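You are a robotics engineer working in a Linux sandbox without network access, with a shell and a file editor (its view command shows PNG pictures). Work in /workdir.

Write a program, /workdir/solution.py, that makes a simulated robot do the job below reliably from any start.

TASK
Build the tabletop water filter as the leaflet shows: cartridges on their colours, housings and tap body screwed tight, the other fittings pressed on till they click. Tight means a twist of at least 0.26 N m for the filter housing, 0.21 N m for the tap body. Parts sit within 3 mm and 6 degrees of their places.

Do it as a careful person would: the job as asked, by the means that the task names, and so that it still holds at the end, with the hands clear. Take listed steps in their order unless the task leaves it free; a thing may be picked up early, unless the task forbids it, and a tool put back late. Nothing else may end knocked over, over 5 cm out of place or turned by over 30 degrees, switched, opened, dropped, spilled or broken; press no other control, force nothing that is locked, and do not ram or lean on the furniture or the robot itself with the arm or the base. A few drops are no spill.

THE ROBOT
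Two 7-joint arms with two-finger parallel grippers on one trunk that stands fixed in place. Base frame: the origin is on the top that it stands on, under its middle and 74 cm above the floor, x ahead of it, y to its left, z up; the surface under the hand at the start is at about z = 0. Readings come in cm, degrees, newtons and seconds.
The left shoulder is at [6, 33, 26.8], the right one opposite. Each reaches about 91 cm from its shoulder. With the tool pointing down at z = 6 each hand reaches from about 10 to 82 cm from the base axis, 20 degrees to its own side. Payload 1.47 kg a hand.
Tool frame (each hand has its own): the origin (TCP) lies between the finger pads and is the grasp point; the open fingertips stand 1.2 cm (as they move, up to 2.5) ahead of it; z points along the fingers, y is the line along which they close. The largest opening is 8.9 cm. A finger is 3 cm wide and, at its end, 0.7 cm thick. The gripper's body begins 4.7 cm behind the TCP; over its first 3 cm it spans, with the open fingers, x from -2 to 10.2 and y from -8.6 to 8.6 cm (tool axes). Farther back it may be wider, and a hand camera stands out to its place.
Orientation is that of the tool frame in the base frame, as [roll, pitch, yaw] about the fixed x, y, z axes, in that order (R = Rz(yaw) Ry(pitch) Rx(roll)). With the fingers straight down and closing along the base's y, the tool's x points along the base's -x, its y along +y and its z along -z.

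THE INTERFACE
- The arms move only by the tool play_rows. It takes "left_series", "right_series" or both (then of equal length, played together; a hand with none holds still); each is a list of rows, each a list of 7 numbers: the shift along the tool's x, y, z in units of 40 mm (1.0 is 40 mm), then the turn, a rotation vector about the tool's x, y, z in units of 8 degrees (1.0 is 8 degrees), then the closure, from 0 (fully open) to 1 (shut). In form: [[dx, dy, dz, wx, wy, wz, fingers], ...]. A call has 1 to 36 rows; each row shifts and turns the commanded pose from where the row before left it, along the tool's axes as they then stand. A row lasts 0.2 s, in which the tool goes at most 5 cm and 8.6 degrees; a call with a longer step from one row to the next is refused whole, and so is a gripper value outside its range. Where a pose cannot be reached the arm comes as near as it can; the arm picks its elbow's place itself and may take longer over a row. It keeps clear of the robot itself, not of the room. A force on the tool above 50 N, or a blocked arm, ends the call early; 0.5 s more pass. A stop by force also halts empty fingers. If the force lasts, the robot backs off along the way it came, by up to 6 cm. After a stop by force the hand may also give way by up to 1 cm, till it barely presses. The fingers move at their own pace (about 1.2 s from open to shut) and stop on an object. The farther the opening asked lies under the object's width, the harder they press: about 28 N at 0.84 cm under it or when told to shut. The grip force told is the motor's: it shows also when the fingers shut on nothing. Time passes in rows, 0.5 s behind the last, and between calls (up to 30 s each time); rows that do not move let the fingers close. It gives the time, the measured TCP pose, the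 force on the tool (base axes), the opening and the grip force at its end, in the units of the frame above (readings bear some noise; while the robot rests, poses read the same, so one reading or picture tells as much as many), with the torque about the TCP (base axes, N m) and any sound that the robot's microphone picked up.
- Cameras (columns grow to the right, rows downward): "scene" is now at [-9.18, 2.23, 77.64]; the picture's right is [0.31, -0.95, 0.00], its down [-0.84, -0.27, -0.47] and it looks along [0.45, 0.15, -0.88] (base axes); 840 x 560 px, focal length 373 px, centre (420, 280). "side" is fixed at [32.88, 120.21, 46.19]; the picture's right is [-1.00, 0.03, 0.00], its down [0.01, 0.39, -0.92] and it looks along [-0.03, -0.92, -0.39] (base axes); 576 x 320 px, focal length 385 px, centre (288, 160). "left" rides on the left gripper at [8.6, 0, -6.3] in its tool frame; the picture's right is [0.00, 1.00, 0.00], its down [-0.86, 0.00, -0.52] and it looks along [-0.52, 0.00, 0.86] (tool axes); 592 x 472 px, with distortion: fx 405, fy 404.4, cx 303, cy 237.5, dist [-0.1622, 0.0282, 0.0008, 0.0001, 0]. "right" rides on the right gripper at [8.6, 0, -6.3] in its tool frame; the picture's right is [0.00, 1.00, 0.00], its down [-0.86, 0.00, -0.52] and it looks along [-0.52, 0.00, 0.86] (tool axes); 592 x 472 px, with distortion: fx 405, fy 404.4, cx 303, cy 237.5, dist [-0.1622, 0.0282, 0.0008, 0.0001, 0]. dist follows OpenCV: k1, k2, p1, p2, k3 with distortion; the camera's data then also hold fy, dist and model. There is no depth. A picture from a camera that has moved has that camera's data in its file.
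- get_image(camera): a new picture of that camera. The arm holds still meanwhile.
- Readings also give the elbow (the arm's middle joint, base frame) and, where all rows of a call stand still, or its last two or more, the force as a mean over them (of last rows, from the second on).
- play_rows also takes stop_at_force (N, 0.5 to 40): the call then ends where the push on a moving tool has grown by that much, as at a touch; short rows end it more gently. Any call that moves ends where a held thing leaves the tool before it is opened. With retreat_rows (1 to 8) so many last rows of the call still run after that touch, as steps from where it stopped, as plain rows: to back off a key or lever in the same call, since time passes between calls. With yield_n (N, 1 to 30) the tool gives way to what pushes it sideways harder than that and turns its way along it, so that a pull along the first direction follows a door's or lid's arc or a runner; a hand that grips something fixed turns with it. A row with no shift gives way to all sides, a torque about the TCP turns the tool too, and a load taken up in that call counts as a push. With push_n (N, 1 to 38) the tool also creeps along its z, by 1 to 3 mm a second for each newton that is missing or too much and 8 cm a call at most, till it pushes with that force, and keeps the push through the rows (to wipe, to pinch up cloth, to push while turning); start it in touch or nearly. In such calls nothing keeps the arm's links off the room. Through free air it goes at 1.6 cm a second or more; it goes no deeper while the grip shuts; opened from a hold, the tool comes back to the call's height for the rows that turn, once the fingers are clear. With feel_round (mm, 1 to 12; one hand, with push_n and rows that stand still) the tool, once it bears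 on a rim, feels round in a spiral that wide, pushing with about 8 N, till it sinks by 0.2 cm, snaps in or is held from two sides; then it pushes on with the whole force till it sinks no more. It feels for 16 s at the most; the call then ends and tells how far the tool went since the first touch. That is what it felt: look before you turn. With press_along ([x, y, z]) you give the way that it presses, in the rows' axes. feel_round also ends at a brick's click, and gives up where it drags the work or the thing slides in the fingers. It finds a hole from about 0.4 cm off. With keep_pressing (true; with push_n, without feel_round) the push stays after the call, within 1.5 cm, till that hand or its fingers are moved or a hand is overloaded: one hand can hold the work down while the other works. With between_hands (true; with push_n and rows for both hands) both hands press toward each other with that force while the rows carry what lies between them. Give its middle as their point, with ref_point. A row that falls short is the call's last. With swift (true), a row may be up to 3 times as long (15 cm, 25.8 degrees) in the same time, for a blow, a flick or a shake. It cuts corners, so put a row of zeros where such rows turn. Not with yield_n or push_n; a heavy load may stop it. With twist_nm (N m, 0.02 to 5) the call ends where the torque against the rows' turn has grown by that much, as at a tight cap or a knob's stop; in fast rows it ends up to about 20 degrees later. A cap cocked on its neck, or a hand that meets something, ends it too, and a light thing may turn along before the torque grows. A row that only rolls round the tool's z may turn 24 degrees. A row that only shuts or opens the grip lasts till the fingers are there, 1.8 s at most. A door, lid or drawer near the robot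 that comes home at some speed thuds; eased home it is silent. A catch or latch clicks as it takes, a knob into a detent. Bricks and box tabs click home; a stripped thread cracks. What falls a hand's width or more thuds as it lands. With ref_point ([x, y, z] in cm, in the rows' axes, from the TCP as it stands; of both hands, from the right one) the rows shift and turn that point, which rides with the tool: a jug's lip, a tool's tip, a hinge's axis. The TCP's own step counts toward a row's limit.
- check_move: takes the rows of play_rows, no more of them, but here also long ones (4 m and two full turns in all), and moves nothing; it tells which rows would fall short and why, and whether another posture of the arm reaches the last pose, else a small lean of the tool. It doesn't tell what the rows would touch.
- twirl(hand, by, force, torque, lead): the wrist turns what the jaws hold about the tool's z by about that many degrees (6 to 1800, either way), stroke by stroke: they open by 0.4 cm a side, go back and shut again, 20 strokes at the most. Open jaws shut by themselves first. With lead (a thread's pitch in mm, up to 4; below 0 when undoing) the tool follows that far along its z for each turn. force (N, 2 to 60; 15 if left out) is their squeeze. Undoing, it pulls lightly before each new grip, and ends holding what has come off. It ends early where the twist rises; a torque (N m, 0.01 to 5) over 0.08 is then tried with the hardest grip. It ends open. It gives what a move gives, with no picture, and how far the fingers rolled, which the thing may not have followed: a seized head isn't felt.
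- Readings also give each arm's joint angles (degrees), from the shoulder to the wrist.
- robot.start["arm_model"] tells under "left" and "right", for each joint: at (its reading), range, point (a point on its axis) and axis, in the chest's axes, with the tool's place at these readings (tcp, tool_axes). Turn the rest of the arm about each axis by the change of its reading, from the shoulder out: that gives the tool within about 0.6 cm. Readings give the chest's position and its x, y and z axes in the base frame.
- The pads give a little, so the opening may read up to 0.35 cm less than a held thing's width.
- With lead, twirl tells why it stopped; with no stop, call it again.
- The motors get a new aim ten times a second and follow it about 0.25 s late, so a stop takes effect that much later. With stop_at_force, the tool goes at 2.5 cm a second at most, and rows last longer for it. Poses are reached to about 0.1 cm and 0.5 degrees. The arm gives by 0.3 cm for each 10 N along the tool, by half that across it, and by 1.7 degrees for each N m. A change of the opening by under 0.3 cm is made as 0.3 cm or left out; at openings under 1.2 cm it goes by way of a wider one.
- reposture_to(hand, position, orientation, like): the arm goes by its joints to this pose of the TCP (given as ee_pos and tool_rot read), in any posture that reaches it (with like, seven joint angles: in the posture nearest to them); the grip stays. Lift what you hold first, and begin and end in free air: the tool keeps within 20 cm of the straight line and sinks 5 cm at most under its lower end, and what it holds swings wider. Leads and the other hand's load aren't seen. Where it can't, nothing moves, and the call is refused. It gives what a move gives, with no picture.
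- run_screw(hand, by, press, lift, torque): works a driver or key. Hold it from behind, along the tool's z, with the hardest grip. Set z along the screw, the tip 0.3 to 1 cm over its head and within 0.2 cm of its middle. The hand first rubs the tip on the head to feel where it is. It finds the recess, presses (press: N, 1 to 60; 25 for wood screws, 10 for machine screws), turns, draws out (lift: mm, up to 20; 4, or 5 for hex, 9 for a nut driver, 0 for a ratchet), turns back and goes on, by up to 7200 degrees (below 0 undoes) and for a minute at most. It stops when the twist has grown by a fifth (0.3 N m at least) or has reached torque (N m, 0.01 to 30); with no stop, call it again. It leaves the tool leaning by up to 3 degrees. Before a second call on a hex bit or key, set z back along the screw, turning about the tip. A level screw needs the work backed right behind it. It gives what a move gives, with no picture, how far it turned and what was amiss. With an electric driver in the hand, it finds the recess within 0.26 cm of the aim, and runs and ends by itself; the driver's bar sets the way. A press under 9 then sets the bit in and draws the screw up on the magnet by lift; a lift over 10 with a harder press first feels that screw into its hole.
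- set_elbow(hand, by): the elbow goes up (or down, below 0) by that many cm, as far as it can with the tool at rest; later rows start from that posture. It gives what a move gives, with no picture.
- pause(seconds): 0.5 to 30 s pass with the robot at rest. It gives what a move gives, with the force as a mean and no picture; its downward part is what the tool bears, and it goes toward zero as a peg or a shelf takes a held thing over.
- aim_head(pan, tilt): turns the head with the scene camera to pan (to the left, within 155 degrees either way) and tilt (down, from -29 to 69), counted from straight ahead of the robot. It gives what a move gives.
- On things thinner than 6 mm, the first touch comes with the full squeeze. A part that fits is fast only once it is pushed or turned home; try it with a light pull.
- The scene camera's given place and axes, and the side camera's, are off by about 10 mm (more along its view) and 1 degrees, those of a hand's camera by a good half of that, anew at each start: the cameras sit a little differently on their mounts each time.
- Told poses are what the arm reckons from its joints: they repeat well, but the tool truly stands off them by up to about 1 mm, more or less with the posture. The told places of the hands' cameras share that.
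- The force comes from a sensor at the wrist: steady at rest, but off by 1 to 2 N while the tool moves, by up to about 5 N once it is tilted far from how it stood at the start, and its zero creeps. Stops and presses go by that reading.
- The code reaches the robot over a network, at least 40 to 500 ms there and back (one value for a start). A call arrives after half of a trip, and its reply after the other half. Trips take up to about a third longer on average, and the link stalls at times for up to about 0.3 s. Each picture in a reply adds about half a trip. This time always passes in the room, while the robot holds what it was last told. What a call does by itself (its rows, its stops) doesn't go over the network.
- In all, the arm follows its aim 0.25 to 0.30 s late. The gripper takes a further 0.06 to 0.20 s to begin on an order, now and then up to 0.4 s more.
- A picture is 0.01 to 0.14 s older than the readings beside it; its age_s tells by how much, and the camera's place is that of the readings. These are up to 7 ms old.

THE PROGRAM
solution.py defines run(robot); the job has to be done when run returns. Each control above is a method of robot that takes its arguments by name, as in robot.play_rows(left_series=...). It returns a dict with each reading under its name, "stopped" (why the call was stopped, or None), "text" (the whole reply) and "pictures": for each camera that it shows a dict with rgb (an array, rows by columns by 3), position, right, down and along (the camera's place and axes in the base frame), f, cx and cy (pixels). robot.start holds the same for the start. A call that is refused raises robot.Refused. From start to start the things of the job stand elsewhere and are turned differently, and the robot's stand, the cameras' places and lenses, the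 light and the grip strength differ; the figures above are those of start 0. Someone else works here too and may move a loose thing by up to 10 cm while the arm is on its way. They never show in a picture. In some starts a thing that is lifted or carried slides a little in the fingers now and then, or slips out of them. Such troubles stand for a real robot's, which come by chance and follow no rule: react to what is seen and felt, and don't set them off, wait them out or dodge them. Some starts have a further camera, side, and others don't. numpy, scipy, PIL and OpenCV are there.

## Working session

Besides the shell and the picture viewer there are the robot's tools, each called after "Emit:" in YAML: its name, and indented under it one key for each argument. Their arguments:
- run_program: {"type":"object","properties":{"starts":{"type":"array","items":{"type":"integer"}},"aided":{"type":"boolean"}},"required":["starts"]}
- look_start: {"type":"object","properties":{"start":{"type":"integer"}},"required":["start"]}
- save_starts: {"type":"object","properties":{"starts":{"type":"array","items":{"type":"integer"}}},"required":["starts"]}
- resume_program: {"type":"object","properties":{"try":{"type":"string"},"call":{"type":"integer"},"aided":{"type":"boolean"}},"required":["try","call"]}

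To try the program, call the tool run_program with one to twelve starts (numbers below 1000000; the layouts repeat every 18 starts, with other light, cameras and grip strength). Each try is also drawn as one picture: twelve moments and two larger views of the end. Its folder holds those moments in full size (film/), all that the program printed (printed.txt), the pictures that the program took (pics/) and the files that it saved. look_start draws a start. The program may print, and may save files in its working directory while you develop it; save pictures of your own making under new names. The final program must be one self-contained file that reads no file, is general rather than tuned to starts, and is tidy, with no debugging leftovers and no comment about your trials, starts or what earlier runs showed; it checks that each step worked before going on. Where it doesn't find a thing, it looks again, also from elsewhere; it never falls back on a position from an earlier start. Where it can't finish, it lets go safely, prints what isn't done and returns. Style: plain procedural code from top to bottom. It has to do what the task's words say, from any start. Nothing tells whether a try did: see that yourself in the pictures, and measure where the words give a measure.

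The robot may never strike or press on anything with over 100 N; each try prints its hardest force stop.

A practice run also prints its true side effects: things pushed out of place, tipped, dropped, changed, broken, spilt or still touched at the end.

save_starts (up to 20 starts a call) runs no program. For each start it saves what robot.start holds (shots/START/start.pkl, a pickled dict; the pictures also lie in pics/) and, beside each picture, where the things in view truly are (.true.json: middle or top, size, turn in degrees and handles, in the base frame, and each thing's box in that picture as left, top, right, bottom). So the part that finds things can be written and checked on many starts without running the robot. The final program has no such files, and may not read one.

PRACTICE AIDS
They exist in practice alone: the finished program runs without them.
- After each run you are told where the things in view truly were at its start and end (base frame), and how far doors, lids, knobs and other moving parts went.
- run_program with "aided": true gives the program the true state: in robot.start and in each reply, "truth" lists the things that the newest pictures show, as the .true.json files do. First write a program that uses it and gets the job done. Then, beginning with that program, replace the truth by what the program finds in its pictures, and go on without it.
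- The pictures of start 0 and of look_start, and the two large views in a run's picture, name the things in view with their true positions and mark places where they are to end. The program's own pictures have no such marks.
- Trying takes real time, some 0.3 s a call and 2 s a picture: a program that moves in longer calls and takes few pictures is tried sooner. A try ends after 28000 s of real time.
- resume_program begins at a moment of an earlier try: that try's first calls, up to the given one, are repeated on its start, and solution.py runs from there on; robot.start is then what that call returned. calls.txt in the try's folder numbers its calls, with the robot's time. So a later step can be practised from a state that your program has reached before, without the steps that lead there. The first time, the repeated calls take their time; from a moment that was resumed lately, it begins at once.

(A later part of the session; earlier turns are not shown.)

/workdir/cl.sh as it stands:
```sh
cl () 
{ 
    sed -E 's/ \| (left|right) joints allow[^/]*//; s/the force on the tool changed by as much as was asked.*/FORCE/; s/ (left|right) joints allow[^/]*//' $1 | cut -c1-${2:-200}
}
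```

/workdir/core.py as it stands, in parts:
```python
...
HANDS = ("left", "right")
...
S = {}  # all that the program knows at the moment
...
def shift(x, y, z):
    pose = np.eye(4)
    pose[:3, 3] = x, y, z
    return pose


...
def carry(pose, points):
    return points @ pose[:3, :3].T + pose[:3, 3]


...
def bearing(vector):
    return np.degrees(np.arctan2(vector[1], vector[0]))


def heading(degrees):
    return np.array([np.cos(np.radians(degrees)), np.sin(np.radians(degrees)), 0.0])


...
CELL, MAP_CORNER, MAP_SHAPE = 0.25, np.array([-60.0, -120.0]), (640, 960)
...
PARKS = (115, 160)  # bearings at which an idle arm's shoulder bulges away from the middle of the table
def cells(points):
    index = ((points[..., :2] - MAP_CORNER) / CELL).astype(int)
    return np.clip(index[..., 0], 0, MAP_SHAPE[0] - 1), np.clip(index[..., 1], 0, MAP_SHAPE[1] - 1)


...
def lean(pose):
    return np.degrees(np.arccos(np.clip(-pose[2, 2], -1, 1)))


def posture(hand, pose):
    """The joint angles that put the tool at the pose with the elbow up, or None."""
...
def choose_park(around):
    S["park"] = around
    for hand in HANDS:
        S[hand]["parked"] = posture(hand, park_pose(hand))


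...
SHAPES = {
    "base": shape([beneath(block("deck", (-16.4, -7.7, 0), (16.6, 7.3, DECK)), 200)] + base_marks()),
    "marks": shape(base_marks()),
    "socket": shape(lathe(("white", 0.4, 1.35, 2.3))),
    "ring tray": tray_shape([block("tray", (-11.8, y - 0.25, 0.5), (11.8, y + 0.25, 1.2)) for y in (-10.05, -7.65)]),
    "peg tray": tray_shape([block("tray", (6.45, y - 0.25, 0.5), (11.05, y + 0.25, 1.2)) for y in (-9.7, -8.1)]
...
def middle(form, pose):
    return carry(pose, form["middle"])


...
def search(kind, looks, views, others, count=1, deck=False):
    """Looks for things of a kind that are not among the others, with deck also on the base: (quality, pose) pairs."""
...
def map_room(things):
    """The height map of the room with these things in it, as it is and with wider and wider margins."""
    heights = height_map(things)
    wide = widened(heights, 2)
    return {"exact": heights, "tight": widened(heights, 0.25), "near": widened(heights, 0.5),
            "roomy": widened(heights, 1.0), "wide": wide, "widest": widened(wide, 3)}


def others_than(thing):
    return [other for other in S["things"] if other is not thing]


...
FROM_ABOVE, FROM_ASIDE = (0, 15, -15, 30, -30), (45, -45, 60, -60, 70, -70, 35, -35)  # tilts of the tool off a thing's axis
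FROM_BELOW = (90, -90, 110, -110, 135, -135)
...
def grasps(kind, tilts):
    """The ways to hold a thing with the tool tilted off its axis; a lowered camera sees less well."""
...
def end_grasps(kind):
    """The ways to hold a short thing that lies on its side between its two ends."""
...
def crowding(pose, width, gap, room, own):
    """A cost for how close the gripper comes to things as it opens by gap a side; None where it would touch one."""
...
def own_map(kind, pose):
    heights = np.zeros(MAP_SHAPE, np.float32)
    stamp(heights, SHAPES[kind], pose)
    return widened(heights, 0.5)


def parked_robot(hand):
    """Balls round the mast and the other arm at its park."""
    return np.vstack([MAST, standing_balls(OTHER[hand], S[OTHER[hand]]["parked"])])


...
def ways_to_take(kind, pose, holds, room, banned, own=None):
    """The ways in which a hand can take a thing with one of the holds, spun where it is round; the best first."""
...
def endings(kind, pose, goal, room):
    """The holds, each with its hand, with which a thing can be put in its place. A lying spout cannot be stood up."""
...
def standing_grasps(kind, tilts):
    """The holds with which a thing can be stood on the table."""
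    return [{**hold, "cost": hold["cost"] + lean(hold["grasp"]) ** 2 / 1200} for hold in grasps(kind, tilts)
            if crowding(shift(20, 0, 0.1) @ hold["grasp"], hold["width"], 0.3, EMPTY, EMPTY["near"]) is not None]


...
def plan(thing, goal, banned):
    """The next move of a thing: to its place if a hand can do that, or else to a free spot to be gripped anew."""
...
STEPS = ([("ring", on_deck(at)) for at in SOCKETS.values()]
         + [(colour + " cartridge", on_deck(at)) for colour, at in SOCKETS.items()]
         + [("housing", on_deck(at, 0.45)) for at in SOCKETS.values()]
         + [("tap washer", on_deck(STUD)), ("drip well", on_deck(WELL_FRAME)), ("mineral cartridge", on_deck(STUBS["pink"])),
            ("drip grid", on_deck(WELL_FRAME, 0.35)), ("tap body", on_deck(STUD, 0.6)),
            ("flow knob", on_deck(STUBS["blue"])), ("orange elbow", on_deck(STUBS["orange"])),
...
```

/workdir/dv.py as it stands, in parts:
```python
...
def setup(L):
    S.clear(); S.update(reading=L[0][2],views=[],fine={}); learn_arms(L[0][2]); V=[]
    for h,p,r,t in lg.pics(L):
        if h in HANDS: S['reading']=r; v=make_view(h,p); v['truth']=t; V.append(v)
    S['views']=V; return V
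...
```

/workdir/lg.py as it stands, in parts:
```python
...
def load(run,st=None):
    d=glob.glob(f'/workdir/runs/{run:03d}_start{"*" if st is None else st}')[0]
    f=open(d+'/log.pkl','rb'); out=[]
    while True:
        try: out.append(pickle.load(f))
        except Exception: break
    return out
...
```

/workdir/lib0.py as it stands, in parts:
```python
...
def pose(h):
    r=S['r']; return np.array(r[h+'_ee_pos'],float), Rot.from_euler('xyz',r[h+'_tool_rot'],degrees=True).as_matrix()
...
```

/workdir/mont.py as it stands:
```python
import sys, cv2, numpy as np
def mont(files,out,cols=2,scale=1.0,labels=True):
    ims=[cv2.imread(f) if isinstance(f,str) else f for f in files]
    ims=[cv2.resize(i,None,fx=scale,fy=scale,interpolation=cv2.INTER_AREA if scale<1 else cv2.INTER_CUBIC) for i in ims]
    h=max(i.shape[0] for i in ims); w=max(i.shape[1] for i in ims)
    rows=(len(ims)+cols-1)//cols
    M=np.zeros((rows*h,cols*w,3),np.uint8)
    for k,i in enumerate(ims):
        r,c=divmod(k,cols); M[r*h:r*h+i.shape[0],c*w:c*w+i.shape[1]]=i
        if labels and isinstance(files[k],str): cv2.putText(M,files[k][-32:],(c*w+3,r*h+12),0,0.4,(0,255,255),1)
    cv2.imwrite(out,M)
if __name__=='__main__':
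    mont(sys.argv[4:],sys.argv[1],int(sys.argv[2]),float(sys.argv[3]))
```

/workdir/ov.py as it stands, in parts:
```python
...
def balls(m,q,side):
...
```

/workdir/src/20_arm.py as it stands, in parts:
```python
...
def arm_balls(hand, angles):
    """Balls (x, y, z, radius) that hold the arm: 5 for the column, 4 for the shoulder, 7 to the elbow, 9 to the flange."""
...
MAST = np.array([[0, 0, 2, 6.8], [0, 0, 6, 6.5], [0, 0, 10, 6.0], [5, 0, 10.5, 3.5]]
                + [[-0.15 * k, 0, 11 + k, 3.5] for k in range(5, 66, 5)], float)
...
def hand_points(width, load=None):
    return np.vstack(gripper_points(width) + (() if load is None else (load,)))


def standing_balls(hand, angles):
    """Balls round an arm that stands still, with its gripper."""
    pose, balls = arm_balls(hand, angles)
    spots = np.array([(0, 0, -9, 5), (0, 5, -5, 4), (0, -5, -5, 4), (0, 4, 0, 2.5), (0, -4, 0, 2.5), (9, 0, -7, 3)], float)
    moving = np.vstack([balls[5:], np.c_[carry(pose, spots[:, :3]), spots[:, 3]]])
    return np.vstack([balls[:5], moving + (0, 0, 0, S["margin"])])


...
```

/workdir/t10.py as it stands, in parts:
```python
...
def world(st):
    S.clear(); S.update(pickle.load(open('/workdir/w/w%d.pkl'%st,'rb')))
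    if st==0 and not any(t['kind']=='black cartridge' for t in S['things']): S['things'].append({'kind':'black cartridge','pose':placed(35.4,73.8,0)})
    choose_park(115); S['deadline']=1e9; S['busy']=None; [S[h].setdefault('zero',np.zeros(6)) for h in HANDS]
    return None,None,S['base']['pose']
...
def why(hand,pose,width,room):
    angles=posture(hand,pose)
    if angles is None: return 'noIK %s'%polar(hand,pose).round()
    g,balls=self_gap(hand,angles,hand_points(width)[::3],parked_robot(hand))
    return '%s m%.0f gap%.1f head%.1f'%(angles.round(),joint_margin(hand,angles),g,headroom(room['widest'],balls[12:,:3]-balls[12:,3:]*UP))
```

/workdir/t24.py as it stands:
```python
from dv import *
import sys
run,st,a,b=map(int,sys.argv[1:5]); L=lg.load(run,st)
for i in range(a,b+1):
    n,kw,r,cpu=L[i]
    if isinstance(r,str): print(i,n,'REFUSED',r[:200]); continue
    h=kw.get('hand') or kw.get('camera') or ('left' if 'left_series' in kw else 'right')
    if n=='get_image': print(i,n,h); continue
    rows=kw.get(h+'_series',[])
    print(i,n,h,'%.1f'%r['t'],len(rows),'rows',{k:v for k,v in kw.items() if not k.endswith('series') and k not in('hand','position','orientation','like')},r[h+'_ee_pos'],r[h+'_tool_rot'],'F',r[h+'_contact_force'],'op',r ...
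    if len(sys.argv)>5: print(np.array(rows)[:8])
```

```bash
cd /workdir && . ./cl.sh; cl runs/011_start23/notes.txt 150 | grep -E '^[0-9]' | grep -A8 'TROUBLE the tap' | head -14; n=$(grep 'TROUBLE the tap' runs/011_start23/notes.txt | head -1 | cut -d' ' -f1); python3 t24.py 11 23 $((n-2)) $((n+7)) | cut -c1-200; (python3 t10.py 0 1 2 3 4 5 6 7 8 > v/p1.txt 2>&1 & python3 t10.py 9 10 11 12 13 14 15 16 17 > v/p2.txt 2>&1; wait); cat v/p1.txt v/p2.txt | cut -c1-330
```

```text
551 1177 TROUBLE the tap body does not come tight
557 1186 LOST it has slipped out of the fingers/ stops so far: 2, the hardest at 50 N / stopped in row 4 (left hand): the held thing left the tool; th
561 1193 finds tap body [[0.44 [45.7 -14.8 1.54] 0]]
561 1193 PLAN tap body left False 20.0 0 6.30 0.80 [46.1 -11.7 1.40]
563 1200 see tap body 0.23 [-0.34 0.35 6.08 178.6 -0.70 6.66]
563 1200 LOST the tap body is not where it was/ stops so far: 2, the hardest at 50 N
567 1208 finds tap body [[0.46 [43.2 -13.7 1.92] -0.04]]
567 1208 PLAN tap body left False 22.3 70.0 2.80 0.80 [43.6 -10.6 1.92]
568 1217 TROUBLE the left hand did not get there: stopped in row 19 (left hand): the force on the tool passed its limit at 50 N (the readings are from
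549 play_rows left 1172.5 11 rows {'push_n': 5, 'twist_nm': 0.273} [23.39, -10.74, 9.72] [179.8, -0.4, 142.1] F [-9.0, 6.5, 2.8] op 2.77 27.9  
550 play_rows left 1174.5 1 rows {} [23.39, -10.73, 9.71] [179.8, -0.4, 142.3] F [-0.5, -1.2, -0.5] op 3.47 0.2  
551 play_rows left 1177.1 7 rows {} [23.37, -10.69, 9.77] [179.8, -0.1, -127.7] F [-10.5, 9.6, 2.9] op 2.72 28.0  
552 play_rows left 1178.0 1 rows {} [23.71, -10.19, 12.99] [178.9, 0.1, -127.4] F [-0.7, 5.4, -23.2] op 2.8 28.0  
553 play_rows left 1179.7 4 rows {} [23.55, -10.54, 24.64] [-179.8, -0.3, -127.8] F [-0.1, -2.7, -24.4] op 2.77 27.9  
554 reposture_to left 1181.3 0 rows {} [40.59, 2.61, 20.47] [178.6, -0.1, -94.9] F [-3.7, -2.5, -19.2] op 2.77 27.9  stopped (left hand): the force on the tool passed its limit at 50 N (t
555 reposture_to left 1183.4 0 rows {} [40.62, -10.0, 17.76] [-180.0, 1.3, -48.0] F [-1.3, 0.3, -23.1] op 2.77 28.2  
556 play_rows left 1185.0 4 rows {} [39.87, -11.76, 11.16] [177.9, -0.1, -49.7] F [-0.8, 1.7, -15.1] op 2.77 27.7  stopped in row 4 (left hand): the force on the tool passed its limit a
557 play_rows left 1186.5 17 rows {} [39.99, -11.89, 18.57] [177.7, 0.0, -42.5] F [0.2, -1.2, -0.7] op 0.0 19.8  stopped in row 4 (left hand): the held thing left the tool; the comman
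558 play_rows left 1189.1 9 rows {} [39.09, -15.84, 24.99] [180.0, -0.1, -106.1] F [0.0, -1.3, -0.7] op 8.88 0.1  
0 |rin l |rin l |rin l |yel l |bla l |gre l |hou l31/60 l |hou l55/35 l |hou l |tap l |dri l |min l45/45 l |dri l15/15 |tap l10/0 l45/45 l@-70 |flo r30/30@40 |ora r45/45 r |red r16/16 r31/60 l30/30 |gau l |spo l 23s
1 |rin r15/15 |rin r15/15 |rin r15/15 |yel r |bla r |gre r |hou l30/60 l |hou l |hou l |tap r |dri r15/15 |min r45/45 r |dri r15/15 |tap r@-80 |flo r30/30@50 |ora r31/60 r |red l34/34 l31/60 l[5s] |gau r |spo r 21s
2 |rin r |rin l |rin l |yel l |bla l |gre l |hou l20/70 l |hou l |hou l |tap r |dri r |min l46/45 l |dri r15/15 |tap r@-90 |flo r30/30@40 |ora r9/16 r21/70 r |red r4/4 r45/45 r |gau r15/15 |spo r 24s
3 |rin r |rin r |rin r |yel l |bla l |gre r |hou l20/70 l |hou l |hou r |tap r |dri r15/15 |min r46/45 r |dri r15/15 |tap r30/60 l@-80 |flo r30/30@40 |ora r4/4 r45/45 l |red r4/4 r31/60 r |gau l15/15 |spo r 25s
4 |rin r15/15 |rin r15/15 |rin r15/15 |yel l |bla l |gre l |hou l22/70 l |hou l |hou l |tap r |dri r |min r20/20 r30/60 r[5s] |dri r15/15 |tap r@-100 |flo l30/30@50 |ora l4/4 l31/60 l |red l26/26 l45/45 l |gau r15/15 |spo r 26s
5 |rin l30/30 |rin r15/15 |rin r |yel l |bla l |gre l |hou l30/60 l |hou l |hou l |tap r15/15 |dri r |min r30/60 r |dri r15/15 |tap r l45/45 l@-80 |flo l30/30@40 |ora r36/36 r31/60 r |red r4/4 r31/60 r |gau l15/15 |spo r 27s
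6 |rin r30/30 |rin r |rin r30/30 |yel r |bla l |gre l |hou l30/60 l |hou l |hou l |tap r15/15 |dri r |min r45/45 r |dri r15/15 |tap r@-90 |flo l30/30@40 |ora FAIL(finds )[5s] |red l19/6 l31/60 l |gau l |spo r 27s
7 |rin l15/15 |rin l15/15 |rin l15/15 |yel l |bla l |gre l |hou l30/60 l |hou l |hou l |tap l15/15 |dri l15/15 |min r46/45 r |dri l15/15 |tap l l30/60 l@-80 |flo r30/30@40 |ora r4/4 r31/60 r[5s] |red r21/21 r31/60 r |gau r15/15 |spo r 29s
8 |rin l |rin l |rin r |yel r |bla l |gre l |hou l l30/60 l |hou l |hou l |tap r |dri r |min r22/20! r30/60 r[5s] |dri r15/15 |tap r10/0 r20/70 r@-100 |flo r30/30@80 |ora r21/21 l21/70 l |red r45/45 r |gau l |spo r 31s
9 |rin l |rin l15/15 |rin r15/15 |yel l |bla l |gre l |hou l31/60 l |hou l |hou l |tap r30/30 |dri r30/30 r |min r r30/60 r[6s] |dri l15/15 |tap r30/60 r@-90 |flo r30/30@50 |ora l31/60 l |red l6/6 l21/70 r |gau l |spo r 27s
10 |rin r |rin r |rin l15/15 |yel l |bla l |gre l |hou l45/45 l |hou r41/60 r |hou l |tap r15/15 |dri l |min l30/60 l |dri r15/15 |tap r l30/60 l@-80 |flo r30/30@40 |ora r16/16 r31/60 r30/30 |red r36/36 l45/45 l15/15 |gau l15/15 |spo r 29s
11 |rin l |rin l |rin l |yel l30/30 |bla l |gre l |hou l36/60 l |hou l |hou l |tap r |dri r |min l30/60 l |dri r15/15 |tap l l30/60 l@-80 |flo l30/30@40 |ora r21/70 r |red r16/16 l31/60 l |gau r30/30 |spo r 25s
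12 |rin l30/30 |rin l |rin l |yel l15/15 |bla l |gre l |hou l30/60 r |hou l |hou l |tap l |dri l |min l |dri l15/15 |tap l30/60 l@-80 |flo l30/30@50 |ora r21/70 r |red r21/70 r |gau r |spo l 20s
13 |rin l15/15 |rin l |rin l |yel l15/15 |bla l |gre l |hou l22/70 r |hou l |hou l |tap l |dri l |min l45/45 l |dri l15/15 |tap l@-80 |flo r30/30@40 |ora l14/14 l21/70 r15/15 |red FAIL(finds ) |gau r15/15 |spo r 22s
14 |rin l15/15 |rin r |rin r |yel l |bla l |gre l |hou l30/60 l |hou l |hou l |tap r |dri r |min r20/70 r |dri r15/15 |tap r45/45 r@-80 |flo r30/30@40 |ora l45/45 l |red l19/6 l31/60 l |gau l |spo r 20s
15 |rin r |rin l30/30 |rin r15/15 |yel l |bla l |gre l |hou l30/60 l |hou l |hou l |tap r15/15 |dri r30/30 r |min l31/60 l |dri l15/15 |tap l20/70 l@-80 |flo l30/30@50 |ora l4/4 l45/45 l[5s] |red l4/4 l45/45 l |gau l15/15 |spo r 32s
16 |rin l15/15 |rin l15/15 |rin r15/15 |yel r |bla r |gre l |hou l30/60 l |hou l |hou l |tap r15/15 |dri r15/15 |min l20/20 r30/60 r[7s] |dri r15/15 |tap r20/20 l31/60 l@-80 |flo l30/30@50 |ora l21/21 l31/60 l |red r14/14 l31/60 l |gau l15/15 |spo r 33s
17 |rin r |rin l30/30 |rin r15/15 |yel r |bla l15/15 |gre l |hou l20/70 l |hou l31/60 l |hou l |tap r15/15 |dri r |min r10/0 r20/70 r[5s] |dri l15/15 |tap r r20/70 r@-90 |flo r30/30@90 |ora l21/70 l |red r36/36 r21/70 r[5s] |gau l |spo r 30s
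```

```bash
cd /workdir && cat t36.py; python3 t36.py | head -40; cat > t40.py <<'EOF'
from t10 import *
st=int(sys.argv[1]); kind=sys.argv[2]
world(st); t=[t for t in S['things'] if t['kind']==kind][0]
print(t['pose'].round(2)); 
for h in HANDS: print(h,S[h]['points'][1],np.linalg.norm((middle(SHAPES[kind],t['pose'])-S[h]['points'][1])[:2]))
for o in S['things']:
    d=np.linalg.norm((middle(SHAPES[o['kind']],o['pose'])-middle(SHAPES[kind],t['pose']))[:2])
    if d<22: print(o['kind'],middle(SHAPES[o['kind']],o['pose']).round(1),round(d,1))
EOF
python3 t40.py 6 'orange elbow'; python3 t40.py 13 'red elbow'
```

```text
from dv import *
import glob
for st in range(18):
    W=pickle.load(open('/workdir/w/w%d.pkl'%st,'rb'))
    out=[]
    for t in W['things']:
        c=middle(SHAPES[t['kind']],t['pose'])
        d=[np.hypot(c[0]-a,c[1]-b) for a,b in FEET]
        if min(d)<18: out.append('%s%s %s%.0f(%.0f,%.0f)'%(t['kind'][:7],'' if upright(t['pose']) else '_',"MLR"[int(np.argmin(d))],min(d),c[0],c[1]))
    print(st,'; '.join(out))
0 mineral_ M16(15,5); red elb_ L14(20,31); flow kn R17(16,-19); gauge M13(12,-5)
1 yellow  M15(13,7); red elb_ R14(13,-21)
2 red elb_ M17(16,-5)
3 mineral_ R11(11,-43); gauge R13(17,-27); black c M15(6,-13); tap bod_ R14(20,-35)
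4 flow kn R18(22,-26)
5 housing_ L15(10,47); ring L16(21,38); ring L15(21,30); orange _ R13(7,-46); flow kn R18(23,-40); gauge R16(7,-17)
6 ring L16(21,39); ring L16(21,30); orange _ R9(3,-41); flow kn M14(2,-14); gauge M17(13,-11)
7 mineral_ R12(17,-39); red elb_ M12(12,2); flow kn M12(11,-5)
8 orange _ R16(22,-35)
9 ring L17(21,40); ring L15(21,31); red elb_ M15(14,-5); tap was R15(21,-36)
10 red elb_ R12(11,-22); flow kn R14(13,-45); drip we M16(11,-11)
11 yellow  L11(7,22); mineral_ R15(18,-23); gauge R13(19,-32)
12 orange _ M16(15,5); flow kn M15(15,-4); drip we R18(17,-19)
13 flow kn M15(5,14)
14 flow kn R14(11,-20)
15 yellow  M10(3,9); mineral_ R17(18,-21); ring L16(21,39); ring L16(21,30); orange _ R17(10,-17); tap bod_ M16(13,-11); drip we R15(5,-48)
16 black c M17(13,12); tap bod_ R14(12,-46)
17 yellow  M14(12,6); ring L16(21,38); ring L16(21,30); red elb_ R15(4,-48); orange _ M10(6,-8)
[[  0.07  -0.68   0.73   0.96]
 [  0.08  -0.73  -0.68 -40.64]
 [  0.99   0.1    0.     0.9 ]
 [  0.     0.     0.     1.  ]]
left [ 6.   32.99 26.79] 74.38825567525757
right [  6.   -33.01  26.79] 8.965942676657813
orange elbow [  2.6 -41.3   0.8] 0.0
tap washer [ 23.6 -47.1   1.5] 21.8
[[ 0.03 -0.26  0.97 44.4 ]
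 [ 0.1  -0.96 -0.26  0.7 ]
 [ 0.99  0.1  -0.    0.91]
 [ 0.    0.    0.    1.  ]]
left [ 6.01 32.99 26.81] 51.445181696718684
right [  6.01 -33.01  26.81] 52.5781648235586
peg tray [ 35.  -16.4   2.8] 20.6
mineral cartridge [26.5  4.7  1.6] 20.1
red elbow [46.2  0.9  0.8] 0.0
gauge [38.2  2.8  1.7] 8.3
drip grid [ 34.2 -15.9   1.8] 20.6
tap body [ 43.2 -14.    3.7] 15.2
```

```bash
cd /workdir && cat > t41.py <<'EOF'
from t10 import *
st=int(sys.argv[1]); kind=sys.argv[2]
_,_,b=world(st)
for k,loc in STEPS:
    if k==kind: break
    t=[t for t in S['things'] if t['kind']==k and not t.get('done')][0]; t['pose']=b@loc; t['done']=True
t=[t for t in S['things'] if t['kind']==kind][0]; room=map_room(others_than(t)); pose=t['pose']
print('base',b[:3,3],bearing(b[:3,0]),'leaflet front',MAP_CORNER[0]+CELL*np.argmax(S['furniture'][:,cells(pose[:3,3])[1]][300:]>0)+75)
for S['margin'] in (2.2,0):
  for around in PARKS:
    choose_park(around); S['deadline']=1e9
    ends=endings(kind,pose,b@loc,room); print(S['margin'],around,'ends',[(e['hand'][0],round(lean(e['grasp']))) for e in ends])
    for name,holds in (('side',grasps(kind, FROM_ASIDE + FROM_BELOW) + end_grasps(kind)),('stand',standing_grasps(kind,FROM_ASIDE))):
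        W=list(islice(ways_to_take(kind,pose,holds,room,[]),8)); print(' ',name,[(w['hand'][0],round(lean(pose@w['grasp'])),round(bearing((pose@w['grasp'])[:3,2])),round(w['cost'])) for w in W])
t0=time.process_time()
try: w=plan(t,b@loc,[]); print(w['hand'],lean(pose@w['grasp']),w['final'],w['goal'][:3,3],time.process_time()-t0)
except Trouble as e: print(e,time.process_time()-t0)
EOF
python3 t41.py 13 'red elbow'; python3 t41.py 6 'orange elbow'
```

```text
base [31.73 24.13 -0.02] -31.528524907717337 leaflet front 51.5
2.2 115 ends []
  side [('r', 4, 77, 1), ('l', 6, -106, 2), ('l', 6, -106, 2), ('r', 4, 77, 3), ('r', 6, -106, 4), ('l', 24, 75, 4), ('r', 14, 75, 5), ('r', 34, 75, 5)]
  stand []
2.2 160 ends []
  side [('r', 4, 77, 1), ('l', 6, -106, 2), ('l', 6, -106, 2), ('r', 4, 77, 3), ('r', 6, -106, 4), ('l', 24, 75, 4), ('r', 14, 75, 5), ('r', 34, 75, 5)]
  stand []
0 115 ends []
  side [('r', 4, 77, 1), ('l', 6, -106, 2), ('l', 6, -106, 2), ('r', 4, 77, 3), ('r', 6, -106, 4), ('l', 24, 75, 4), ('r', 14, 75, 5), ('r', 34, 75, 5)]
  stand []
0 160 ends []
  side [('r', 4, 77, 1), ('l', 6, -106, 2), ('l', 6, -106, 2), ('r', 4, 77, 3), ('r', 6, -106, 4), ('l', 24, 75, 4), ('r', 14, 75, 5), ('r', 34, 75, 5)]
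  stand []
no hand finds a way to move it 0.7934738450000003
base [28.24 -1.19 -0.06] -89.82145159638758 leaflet front 47.0
2.2 115 ends [('l', 0), ('r', 0), ('l', 15), ('r', 15), ('l', 15), ('r', 15), ('l', 15), ('r', 15), ('l', 30), ('r', 30), ('l', 30), ('r', 30)]
  side []
  stand []
2.2 160 ends [('l', 0), ('r', 0), ('l', 15), ('r', 15), ('l', 15), ('r', 15), ('l', 15), ('r', 15), ('l', 30), ('r', 30), ('l', 30), ('r', 30)]
  side []
  stand []
0 115 ends [('l', 0), ('r', 0), ('l', 15), ('r', 15), ('l', 15), ('r', 15), ('l', 15), ('r', 15), ('l', 30), ('r', 30), ('l', 30), ('r', 30)]
  side []
  stand []
0 160 ends [('l', 0), ('r', 0), ('l', 15), ('r', 15), ('l', 15), ('r', 15), ('l', 15), ('r', 15), ('l', 30), ('r', 30), ('l', 30), ('r', 30)]
  side []
  stand []
no hand finds a way to move it 4.881478217000001
```

```bash
cd /workdir && cat > t42.py <<'EOF'
from t10 import *
st=int(sys.argv[1]); kind=sys.argv[2]
_,_,b=world(st)
for k,loc in STEPS:
    if k==kind: break
    t=[t for t in S['things'] if t['kind']==k and not t.get('done')][0]; t['pose']=b@loc; t['done']=True
t=[t for t in S['things'] if t['kind']==kind][0]; room=map_room(others_than(t)); pose=t['pose']; goal=b@loc
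print(goal[:3,3]); S['margin']=0; own=own_map(kind,goal)
for hold in grasps(kind,FROM_ABOVE):
    at=goal@hold['grasp']; c=crowding(at,hold['width'],0.3,room,own)
    if c is None: continue
    print('lean %.0f toward %.0f cam %.0f w %.1f tips %.1f crowd %s'%(lean(at),bearing(-at[:3,2]),bearing(at[:3,0]),hold['width'],hold['tips'],c))
    for h in HANDS: print('    ',h,why(h,at,hold['width'],room))
EOF
python3 t42.py 13 'red elbow' | head -60
```

```text
[17.68 27.82  3.69]
lean 0 toward 169 cam -122 w 1.8 tips 1.0 crowd 4.0
     left [ 24. -99.   0. 194.   0.  84. -98.] m-13 gap-5.1 head3.4
     right [  79.   38.   -0.   89.   -0.   53. -159.] m16 gap-1.0 head10.7
lean 0 toward 169 cam -122 w 1.8 tips 1.8 crowd 2.0
     left [ 24. -98.   0. 193.   0.  85. -98.] m-12 gap-4.4 head4.2
     right [  79.   38.   -0.   89.   -0.   54. -159.] m16 gap-1.1 head9.2
lean 15 toward 59 cam -122 w 1.8 tips 1.4 crowd 6.0
     left [   6.  -77.  -13.  190.    1.   73. -118.] m-9 gap-2.7 head3.2
     right [  77.   52.   -0.   64.    5.   79. -163.] m12 gap-2.0 head3.2
lean 15 toward -122 cam 59 w 1.8 tips 2.2 crowd 4.0
     left [ 46. -91.  14. 192.  -1.  83. 104.] m-11 gap-3.7 head11.5
     right [ 82.  30.  -2. 106. -10.  31.  30.] m75 gap-0.6 head11.5
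lean 15 toward 59 cam -122 w 1.8 tips 2.2 crowd 4.0
     left [   7.  -78.  -13.  189.    1.   76. -117.] m-8 gap-2.1 head4.0
     right [  77.   51.   -0.   63.    5.   80. -162.] m13 gap-2.1 head4.0
lean 15 toward -122 cam -121 w 1.8 tips 1.4 crowd 4.0
     left [ 47. -91.  13. 193.  -1.  81. -75.] m-12 gap-4.4 head10.7
     right [  82.   31.   -2.  106.  -10.   30. -150.] m25 gap-0.6 head10.7
lean 15 toward -122 cam -121 w 1.8 tips 2.2 crowd 2.0
     left [ 46. -91.  14. 192.  -1.  83. -76.] m-11 gap-3.7 head11.5
     right [  82.   30.   -2.  106.  -10.   31. -150.] m25 gap-0.6 head11.5
lean 30 toward -122 cam 59 w 1.8 tips 1.8 crowd 4.0
     left [ 56. -61.  26. 187.  -2.  69. 126.] m-6 gap-1.8 head12.4
     right [ 91.  28. -14. 117. -34.   9.  55.] m64 gap-0.3 head12.4
lean 30 toward -122 cam 59 w 1.8 tips 2.5 crowd 2.0
     left [ 56. -63.  26. 186.  -2.  72. 125.] m-5 gap-1.5 head13.2
     right [ 91.  27. -13. 118. -34.  10.  54.] m63 gap-0.4 head13.2
lean 30 toward -122 cam -121 w 1.8 tips 1.8 crowd 4.0
     left [ 56. -61.  26. 187.  -2.  69. -54.] m-6 gap-1.8 head12.4
     right [  91.   28.  -14.  117.  -34.    9. -125.] m50 gap-0.5 head12.4
lean 30 toward -122 cam -121 w 1.8 tips 2.5 crowd 2.0
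     left [ 56. -63.  26. 186.  -2.  72. -55.] m-5 gap-1.5 head13.2
     right [  91.   27.  -13.  118.  -34.   10. -126.] m49 gap-0.6 head13.2
lean 30 toward 149 cam -32 w 2.8 tips 1.8 crowd 6.0
     left noIK [-26.  12.   8.  -3. -30.  -6.]
     right [ 89.  51.   0.  67. -26.  79. 130.] m45 gap-7.8 head14.7
lean 30 toward 149 cam 148 w 2.8 tips 1.8 crowd 6.0
     left noIK [-26.  12.   8.  -3. -30. 174.]
     right [ 89.  51.   0.  67. -26.  79. -50.] m67 gap-7.8 head14.7
```

```bash
cd /workdir && cat >> t42.py <<'EOF'
def detail(hand,pose,width):
    angles=posture(hand,pose); pose,balls=arm_balls(hand,angles); pts=hand_points(width)[::3]; skin=carry(pose,pts); others=parked_robot(hand)
    d=np.linalg.norm(skin[:,None]-others[:,:3],axis=2)-others[:,3]; i,j=np.unravel_index(d.argmin(),d.shape); out='skin %.1f %s o%d'%(d.min(),pts[i].round(1),j-len(MAST))
    d=np.linalg.norm(balls[9:,None,:3]-others[:,:3],axis=2)-balls[9:,3:]-others[:,3]; i,j=np.unravel_index(d.argmin(),d.shape)
    return out+' | ball %.1f b%d o%d'%(d.min(),i+9,j-len(MAST))
print()
for around in PARKS:
  choose_park(around)
  for hold in grasps(kind,FROM_ABOVE):
    at=goal@hold['grasp']; c=crowding(at,hold['width'],0.3,room,own)
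    if c is None or posture('right',at) is None: continue
    print(around,'lean %.0f toward %.0f cam %.0f w %.1f tips %.1f crowd %s'%(lean(at),bearing(-at[:3,2]),bearing(at[:3,0]),hold['width'],hold['tips'],c),detail('right',at,hold['width']))
EOF
python3 t42.py 13 'red elbow' | tail -28; cat t31.py | head -30
```

```text
     right [ 89.  51.   0.  67. -26.  79. -50.] m67 gap-7.8 head14.7

115 lean 0 toward 169 cam -122 w 1.8 tips 1.0 crowd 4.0 skin -0.4 [ 0.   6.6 -4.7] o2 | ball -1.0 b22 o7
115 lean 0 toward 169 cam -122 w 1.8 tips 1.8 crowd 2.0 skin -0.4 [ 0.   6.6 -4.7] o2 | ball -1.1 b22 o7
115 lean 15 toward 59 cam -122 w 1.8 tips 1.4 crowd 6.0 skin -0.1 [ 0.   6.6 -4.7] o2 | ball -2.0 b22 o7
115 lean 15 toward -122 cam 59 w 1.8 tips 2.2 crowd 4.0 skin -0.6 [-0.9 -6.6 -4.7] o2 | ball 1.5 b24 o4
115 lean 15 toward 59 cam -122 w 1.8 tips 2.2 crowd 4.0 skin -0.0 [ 0.   6.6 -4.7] o2 | ball -2.1 b22 o7
115 lean 15 toward -122 cam -121 w 1.8 tips 1.4 crowd 4.0 skin -0.6 [ 0.   6.6 -4.7] o2 | ball 1.5 b24 o4
115 lean 15 toward -122 cam -121 w 1.8 tips 2.2 crowd 2.0 skin -0.6 [ 0.   6.6 -4.7] o2 | ball 1.5 b24 o4
115 lean 30 toward -122 cam 59 w 1.8 tips 1.8 crowd 4.0 skin -0.3 [-0.9 -6.6 -4.7] o2 | ball 2.9 b24 o4
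115 lean 30 toward -122 cam 59 w 1.8 tips 2.5 crowd 2.0 skin -0.4 [-0.9 -6.6 -4.7] o2 | ball 2.8 b24 o4
115 lean 30 toward -122 cam -121 w 1.8 tips 1.8 crowd 4.0 skin -0.5 [ 0.   6.6 -4.7] o2 | ball 2.9 b24 o4
115 lean 30 toward -122 cam -121 w 1.8 tips 2.5 crowd 2.0 skin -0.6 [ 0.   6.6 -4.7] o2 | ball 2.8 b24 o4
115 lean 30 toward 149 cam -32 w 2.8 tips 1.8 crowd 6.0 skin -4.1 [ -5.5  -1.4 -14.5] o3 | ball -7.8 b23 o4
115 lean 30 toward 149 cam 148 w 2.8 tips 1.8 crowd 6.0 skin -5.3 [10.3 -1.4 -6.7] o0 | ball -7.8 b23 o4
160 lean 0 toward 169 cam -122 w 1.8 tips 1.0 crowd 4.0 skin -0.4 [ 0.   6.6 -4.7] o2 | ball 1.4 b24 o4
160 lean 0 toward 169 cam -122 w 1.8 tips 1.8 crowd 2.0 skin -0.4 [ 0.   6.6 -4.7] o2 | ball 1.4 b24 o4
160 lean 15 toward 59 cam -122 w 1.8 tips 1.4 crowd 6.0 skin -0.1 [ 0.   6.6 -4.7] o2 | ball 2.4 b24 o4
160 lean 15 toward -122 cam 59 w 1.8 tips 2.2 crowd 4.0 skin -0.6 [-0.9 -6.6 -4.7] o2 | ball 1.5 b24 o4
160 lean 15 toward 59 cam -122 w 1.8 tips 2.2 crowd 4.0 skin -0.0 [ 0.   6.6 -4.7] o2 | ball 2.4 b24 o4
160 lean 15 toward -122 cam -121 w 1.8 tips 1.4 crowd 4.0 skin -0.6 [ 0.   6.6 -4.7] o2 | ball 1.5 b24 o4
160 lean 15 toward -122 cam -121 w 1.8 tips 2.2 crowd 2.0 skin -0.6 [ 0.   6.6 -4.7] o2 | ball 1.5 b24 o4
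160 lean 30 toward -122 cam 59 w 1.8 tips 1.8 crowd 4.0 skin -0.3 [-0.9 -6.6 -4.7] o2 | ball 2.9 b24 o4
160 lean 30 toward -122 cam 59 w 1.8 tips 2.5 crowd 2.0 skin -0.4 [-0.9 -6.6 -4.7] o2 | ball 2.8 b24 o4
160 lean 30 toward -122 cam -121 w 1.8 tips 1.8 crowd 4.0 skin -0.5 [ 0.   6.6 -4.7] o2 | ball 2.9 b24 o4
160 lean 30 toward -122 cam -121 w 1.8 tips 2.5 crowd 2.0 skin -0.6 [ 0.   6.6 -4.7] o2 | ball 2.8 b24 o4
160 lean 30 toward 149 cam -32 w 2.8 tips 1.8 crowd 6.0 skin -4.1 [ -5.5  -1.4 -14.5] o3 | ball -7.8 b23 o4
160 lean 30 toward 149 cam 148 w 2.8 tips 1.8 crowd 6.0 skin -5.3 [10.3 -1.4 -6.7] o0 | ball -7.8 b23 o4
from dv import *
import glob,re,sys
for d in sorted(glob.glob('runs/0*_start*')):
    run,st=int(d[5:8]),int(d.split('start')[1])
    if run<int(sys.argv[1]): continue
    try: L=lg.load(run,st)
    except Exception as e: continue
    S.clear(); S.update(reading=L[0][2],views=[],fine={}); learn_arms(L[0][2]); lo=[]; S["margin"]=0
    for i,(n,kw,r,cpu) in enumerate(L):
        if n not in('play_rows','reposture_to'): continue
        h=kw.get('hand') or ('left' if 'left_series' in kw else 'right')
        if isinstance(r,str): print(run,st,i,n,'REFUSED',r[:80],np.round(kw.get('position',[]),1),np.round(kw.get('like',[]))); continue
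        S['reading']=r
        pose,balls=arm_balls(h,joints(h)); oth=rest_of_robot(h); skin=carry(pose,hand_points(round(opening(h),1)))
        a=np.linalg.norm(balls[9:,None,:3]-oth[:,:3],axis=2)-balls[9:,3:]-oth[:,3]; ia=np.unravel_index(a.argmin(),a.shape)
        b=np.linalg.norm(skin[:,None]-oth[:,:3],axis=2)-oth[:,3]; ib=np.unravel_index(b.argmin(),b.shape)
        c=np.linalg.norm(skin[:,None]-balls[:12,:3],axis=2)-balls[:12,3]; ic=np.unravel_index(c.argmin(),c.shape)
        e=np.linalg.norm(balls[19:,None,:3]-balls[:9,:3],axis=2)-balls[19:,3:]-balls[:9,3]; ie=np.unravel_index(e.argmin(),e.shape)
        msg='arm-oth %.1f (%d,%d) skin-oth %.1f (%d) skin-own %.1f (%d) arm-own %.1f (%d,%d)'%(a.min(),ia[0]+9,ia[1]-len(MAST),b.min(),ib[1]-len(MAST),c.min(),ic[1],e.min(),ie[0]+19,ie[1])
        m=re.search(r'out of reach[^\n]*',r['text'])
        if m: print(run,st,i,h,re.findall(r'\(([^)]*)\)',m.group(0))[:1],msg)
        elif min(a.min(),b.min(),c.min(),e.min())<3.5: print('   ok',run,st,i,h,msg)
```

```bash
cd /workdir && cat > t43.py <<'EOF'
from dv import *
import re
G=pickle.load(open('runs/012_start24/guard.pkl','rb')); L=lg.load(12,24); setup(L); S['margin']=0
for tag,hand,c,around,z,far,width,op,poses,J,J2,text in G:
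    if abs(c[1])<10: continue
    m=re.search(r'row (\d+)(?::| \()([^;]*); short by ([\d.]+) cm and ([\d.]+)',text)
    k=int(m.group(1)); r=far-(k-1)+float(m.group(3))
    T=shift(*(np.array([*c,z])+r*heading(around)-poses[0][:3,3]))@poses[0]
    P=hand_points(width); q=carry(T,P); B=standing_balls('left',J2)[:9] if c[1]>10 else arm_balls('right',J)[1][:5]
    d=(np.linalg.norm(q[:,None]-B[:,:3],axis=2)-B[:,3]); i,j=np.unravel_index(d.argmin(),d.shape)
    if P[i][2]<-3.5: print(tag[0],'ar %4.0f z %2d w %.1f op %.1f r %.1f lean %2.0f gap %.1f'%(around,z,width,op,r,lean(T),d.min()),P[i].round(1),'ball',j,'axis dist %.1f z %.1f'%(np.hypot(*(q[i,:2]-c[:2])),q[i,2]),m.group(2)[:50])
EOF
python3 t43.py; cat x/*.py | grep -n -B3 -A25 'guard.pkl' | head -70
```

```text
own ar  -60 z  2 w 2.0 op 2.0 r 10.9 lean 30 gap 0.7 [ 0.  -6.7 -4.7] ball 0 axis dist 7.4 z 9.4  the arm would meet the robot's body
own ar  -60 z 11 w 2.0 op 2.0 r 10.1 lean 30 gap 0.0 [ 0.  -6.7 -4.7] ball 3 axis dist 6.6 z 18.4  the arm would meet the robot's body
own ar  -60 z 17 w 2.0 op 2.0 r 10.0 lean 30 gap -0.0 [ 0.  -6.7 -4.7] ball 4 axis dist 6.5 z 24.4  the arm would meet the robot's body
own ar  -60 z  2 w 7.0 op 7.0 r 10.6 lean 30 gap 0.1 [ 9.  -1.4 -4.6] ball 2 axis dist 6.5 z 10.3  the arm would meet the robot's body
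own ar  -60 z 11 w 7.0 op 7.0 r 9.7 lean 30 gap -0.7 [10.3 -1.4 -6.7] ball 4 axis dist 6.2 z 21.6  the arm would meet the robot's body
own ar  -60 z 17 w 7.0 op 7.0 r 10.7 lean 30 gap 0.3 [ 9.  -1.4 -4.6] ball 4 axis dist 6.6 z 25.3  the arm would meet the robot's body
own ar  -60 z  2 w 2.0 op 2.0 r 10.6 lean 30 gap 0.1 [ 9.  -1.4 -4.6] ball 2 axis dist 6.5 z 10.3  the arm would meet the robot's body
own ar  -60 z 11 w 2.0 op 2.0 r 9.9 lean 30 gap -0.5 [10.3 -1.4 -6.7] ball 4 axis dist 6.3 z 21.6  the arm would meet the robot's body
own ar  -60 z 17 w 2.0 op 2.0 r 10.7 lean 30 gap 0.3 [ 9.  -1.4 -4.6] ball 4 axis dist 6.6 z 25.3  the arm would meet the robot's body
other ar  -30 z  2 w 4.0 op 4.0 r 12.5 lean  0 gap 0.3 [ -5.5   0.  -10.5] ball 2 axis dist 7.0 z 12.5  the arm would meet the robot's body
other ar  -30 z  7 w 4.0 op 4.0 r 14.4 lean  0 gap 2.0 [ -5.5  -1.4 -14.5] ball 6 axis dist 9.0 z 21.5  the arm would meet the other arm
other ar  -30 z 12 w 4.0 op 4.0 r 15.5 lean  0 gap 0.9 [ -5.5  -1.4 -14.5] ball 6 axis dist 10.1 z 26.5  the arm would meet the other arm
other ar  -30 z  2 w 4.0 op 4.0 r 15.2 lean  0 gap 0.4 [ 0.  -7.4 -5.4] ball 0 axis dist 7.8 z 7.4  the arm would meet the robot's body
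other ar  -30 z  7 w 4.0 op 4.0 r 14.6 lean  0 gap 0.5 [ 0.  -7.4 -5.4] ball 2 axis dist 7.2 z 12.4  the arm would meet the other arm
other ar  -30 z 12 w 4.0 op 4.0 r 15.6 lean  0 gap 1.5 [ 0.  -7.4 -5.4] ball 3 axis dist 8.2 z 17.4  the arm would meet the other arm
57-        r=robot.check_move(**{hand+'_series':rows_through(T,poses,width)})
58-        m=re.search(r'rows? (\d+)[^(]*\((?:row \d+: )?([^;]*); short by ([\d.]+) cm and ([\d.]+)',r['text'])
59-        out.append((tag,hand,centre,around,z,far,width,opening(hand),poses,joints(hand),joints(OTHER[hand]),r['text']))
60:        _pk.dump(out,open('guard.pkl','wb'))
61-    hand='right'; c=S[hand]['points'][1][:2]
62-    for around,leans,yaws,widths in ((-60,(30,50,70),(0,90,180),(7,2)),(-150,(45,),(0,),(4,)),(30,(45,),(0,),(4,))):
63-      for tilt in leans:
64-        for yaw in yaws:
65-            goal=placed(*(np.array([*c,22])+24*heading(around)),around)@turn((0,1,0),tilt)@pointing_down((0,0,0),min(yaw,150))
66-            try: travel(hand,goal)
67-            except Trouble as e: print(around,tilt,yaw,e); continue
68-            for width in widths:
69-                set_grip(hand,width)
70-                for z in (2,6,11,17): probe(hand,c,around,z,24,width,('own',tilt,yaw))
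71-    set_grip(hand,4)
72-    for c,around,tilts in (((0,0),-20,(0,30,50)),((0,0),-80,(0,30)),(tuple(S['left']['points'][1][:2]),-30,(0,30))):
73-      for tilt in tilts:
74-        for yaw in (0,90):
75-            goal=placed(*(np.array([*c,22])+22*heading(around)),around)@turn((0,1,0),tilt)@pointing_down((0,0,0),yaw)
76-            try: travel(hand,goal)
77-            except Trouble as e: print(around,tilt,yaw,e); continue
78-            for z in (2,7,12): probe(hand,c,around,z,22,4,('other',tilt,yaw))
79-    print(len(out))
80-def squeeze(kind,width):
81-    if kind=='ring': return width-S['sq'].pop(0)
82-    return 0
83-def st(tag,hand,aim):
84-    note(tag,'dz',tool(hand)[2,3]-aim[2,3],'xy',tool(hand)[:2,3]-aim[:2,3],'F',force(hand),'M',S['reading'][hand+'_torque'],'open',opening(hand),'|',said())
85-def still(hand,n,**o): return command('play_rows',**{hand+'_series':rows_through(np.eye(4),[np.eye(4)]*n,S[hand]['grip'])},**o)
```

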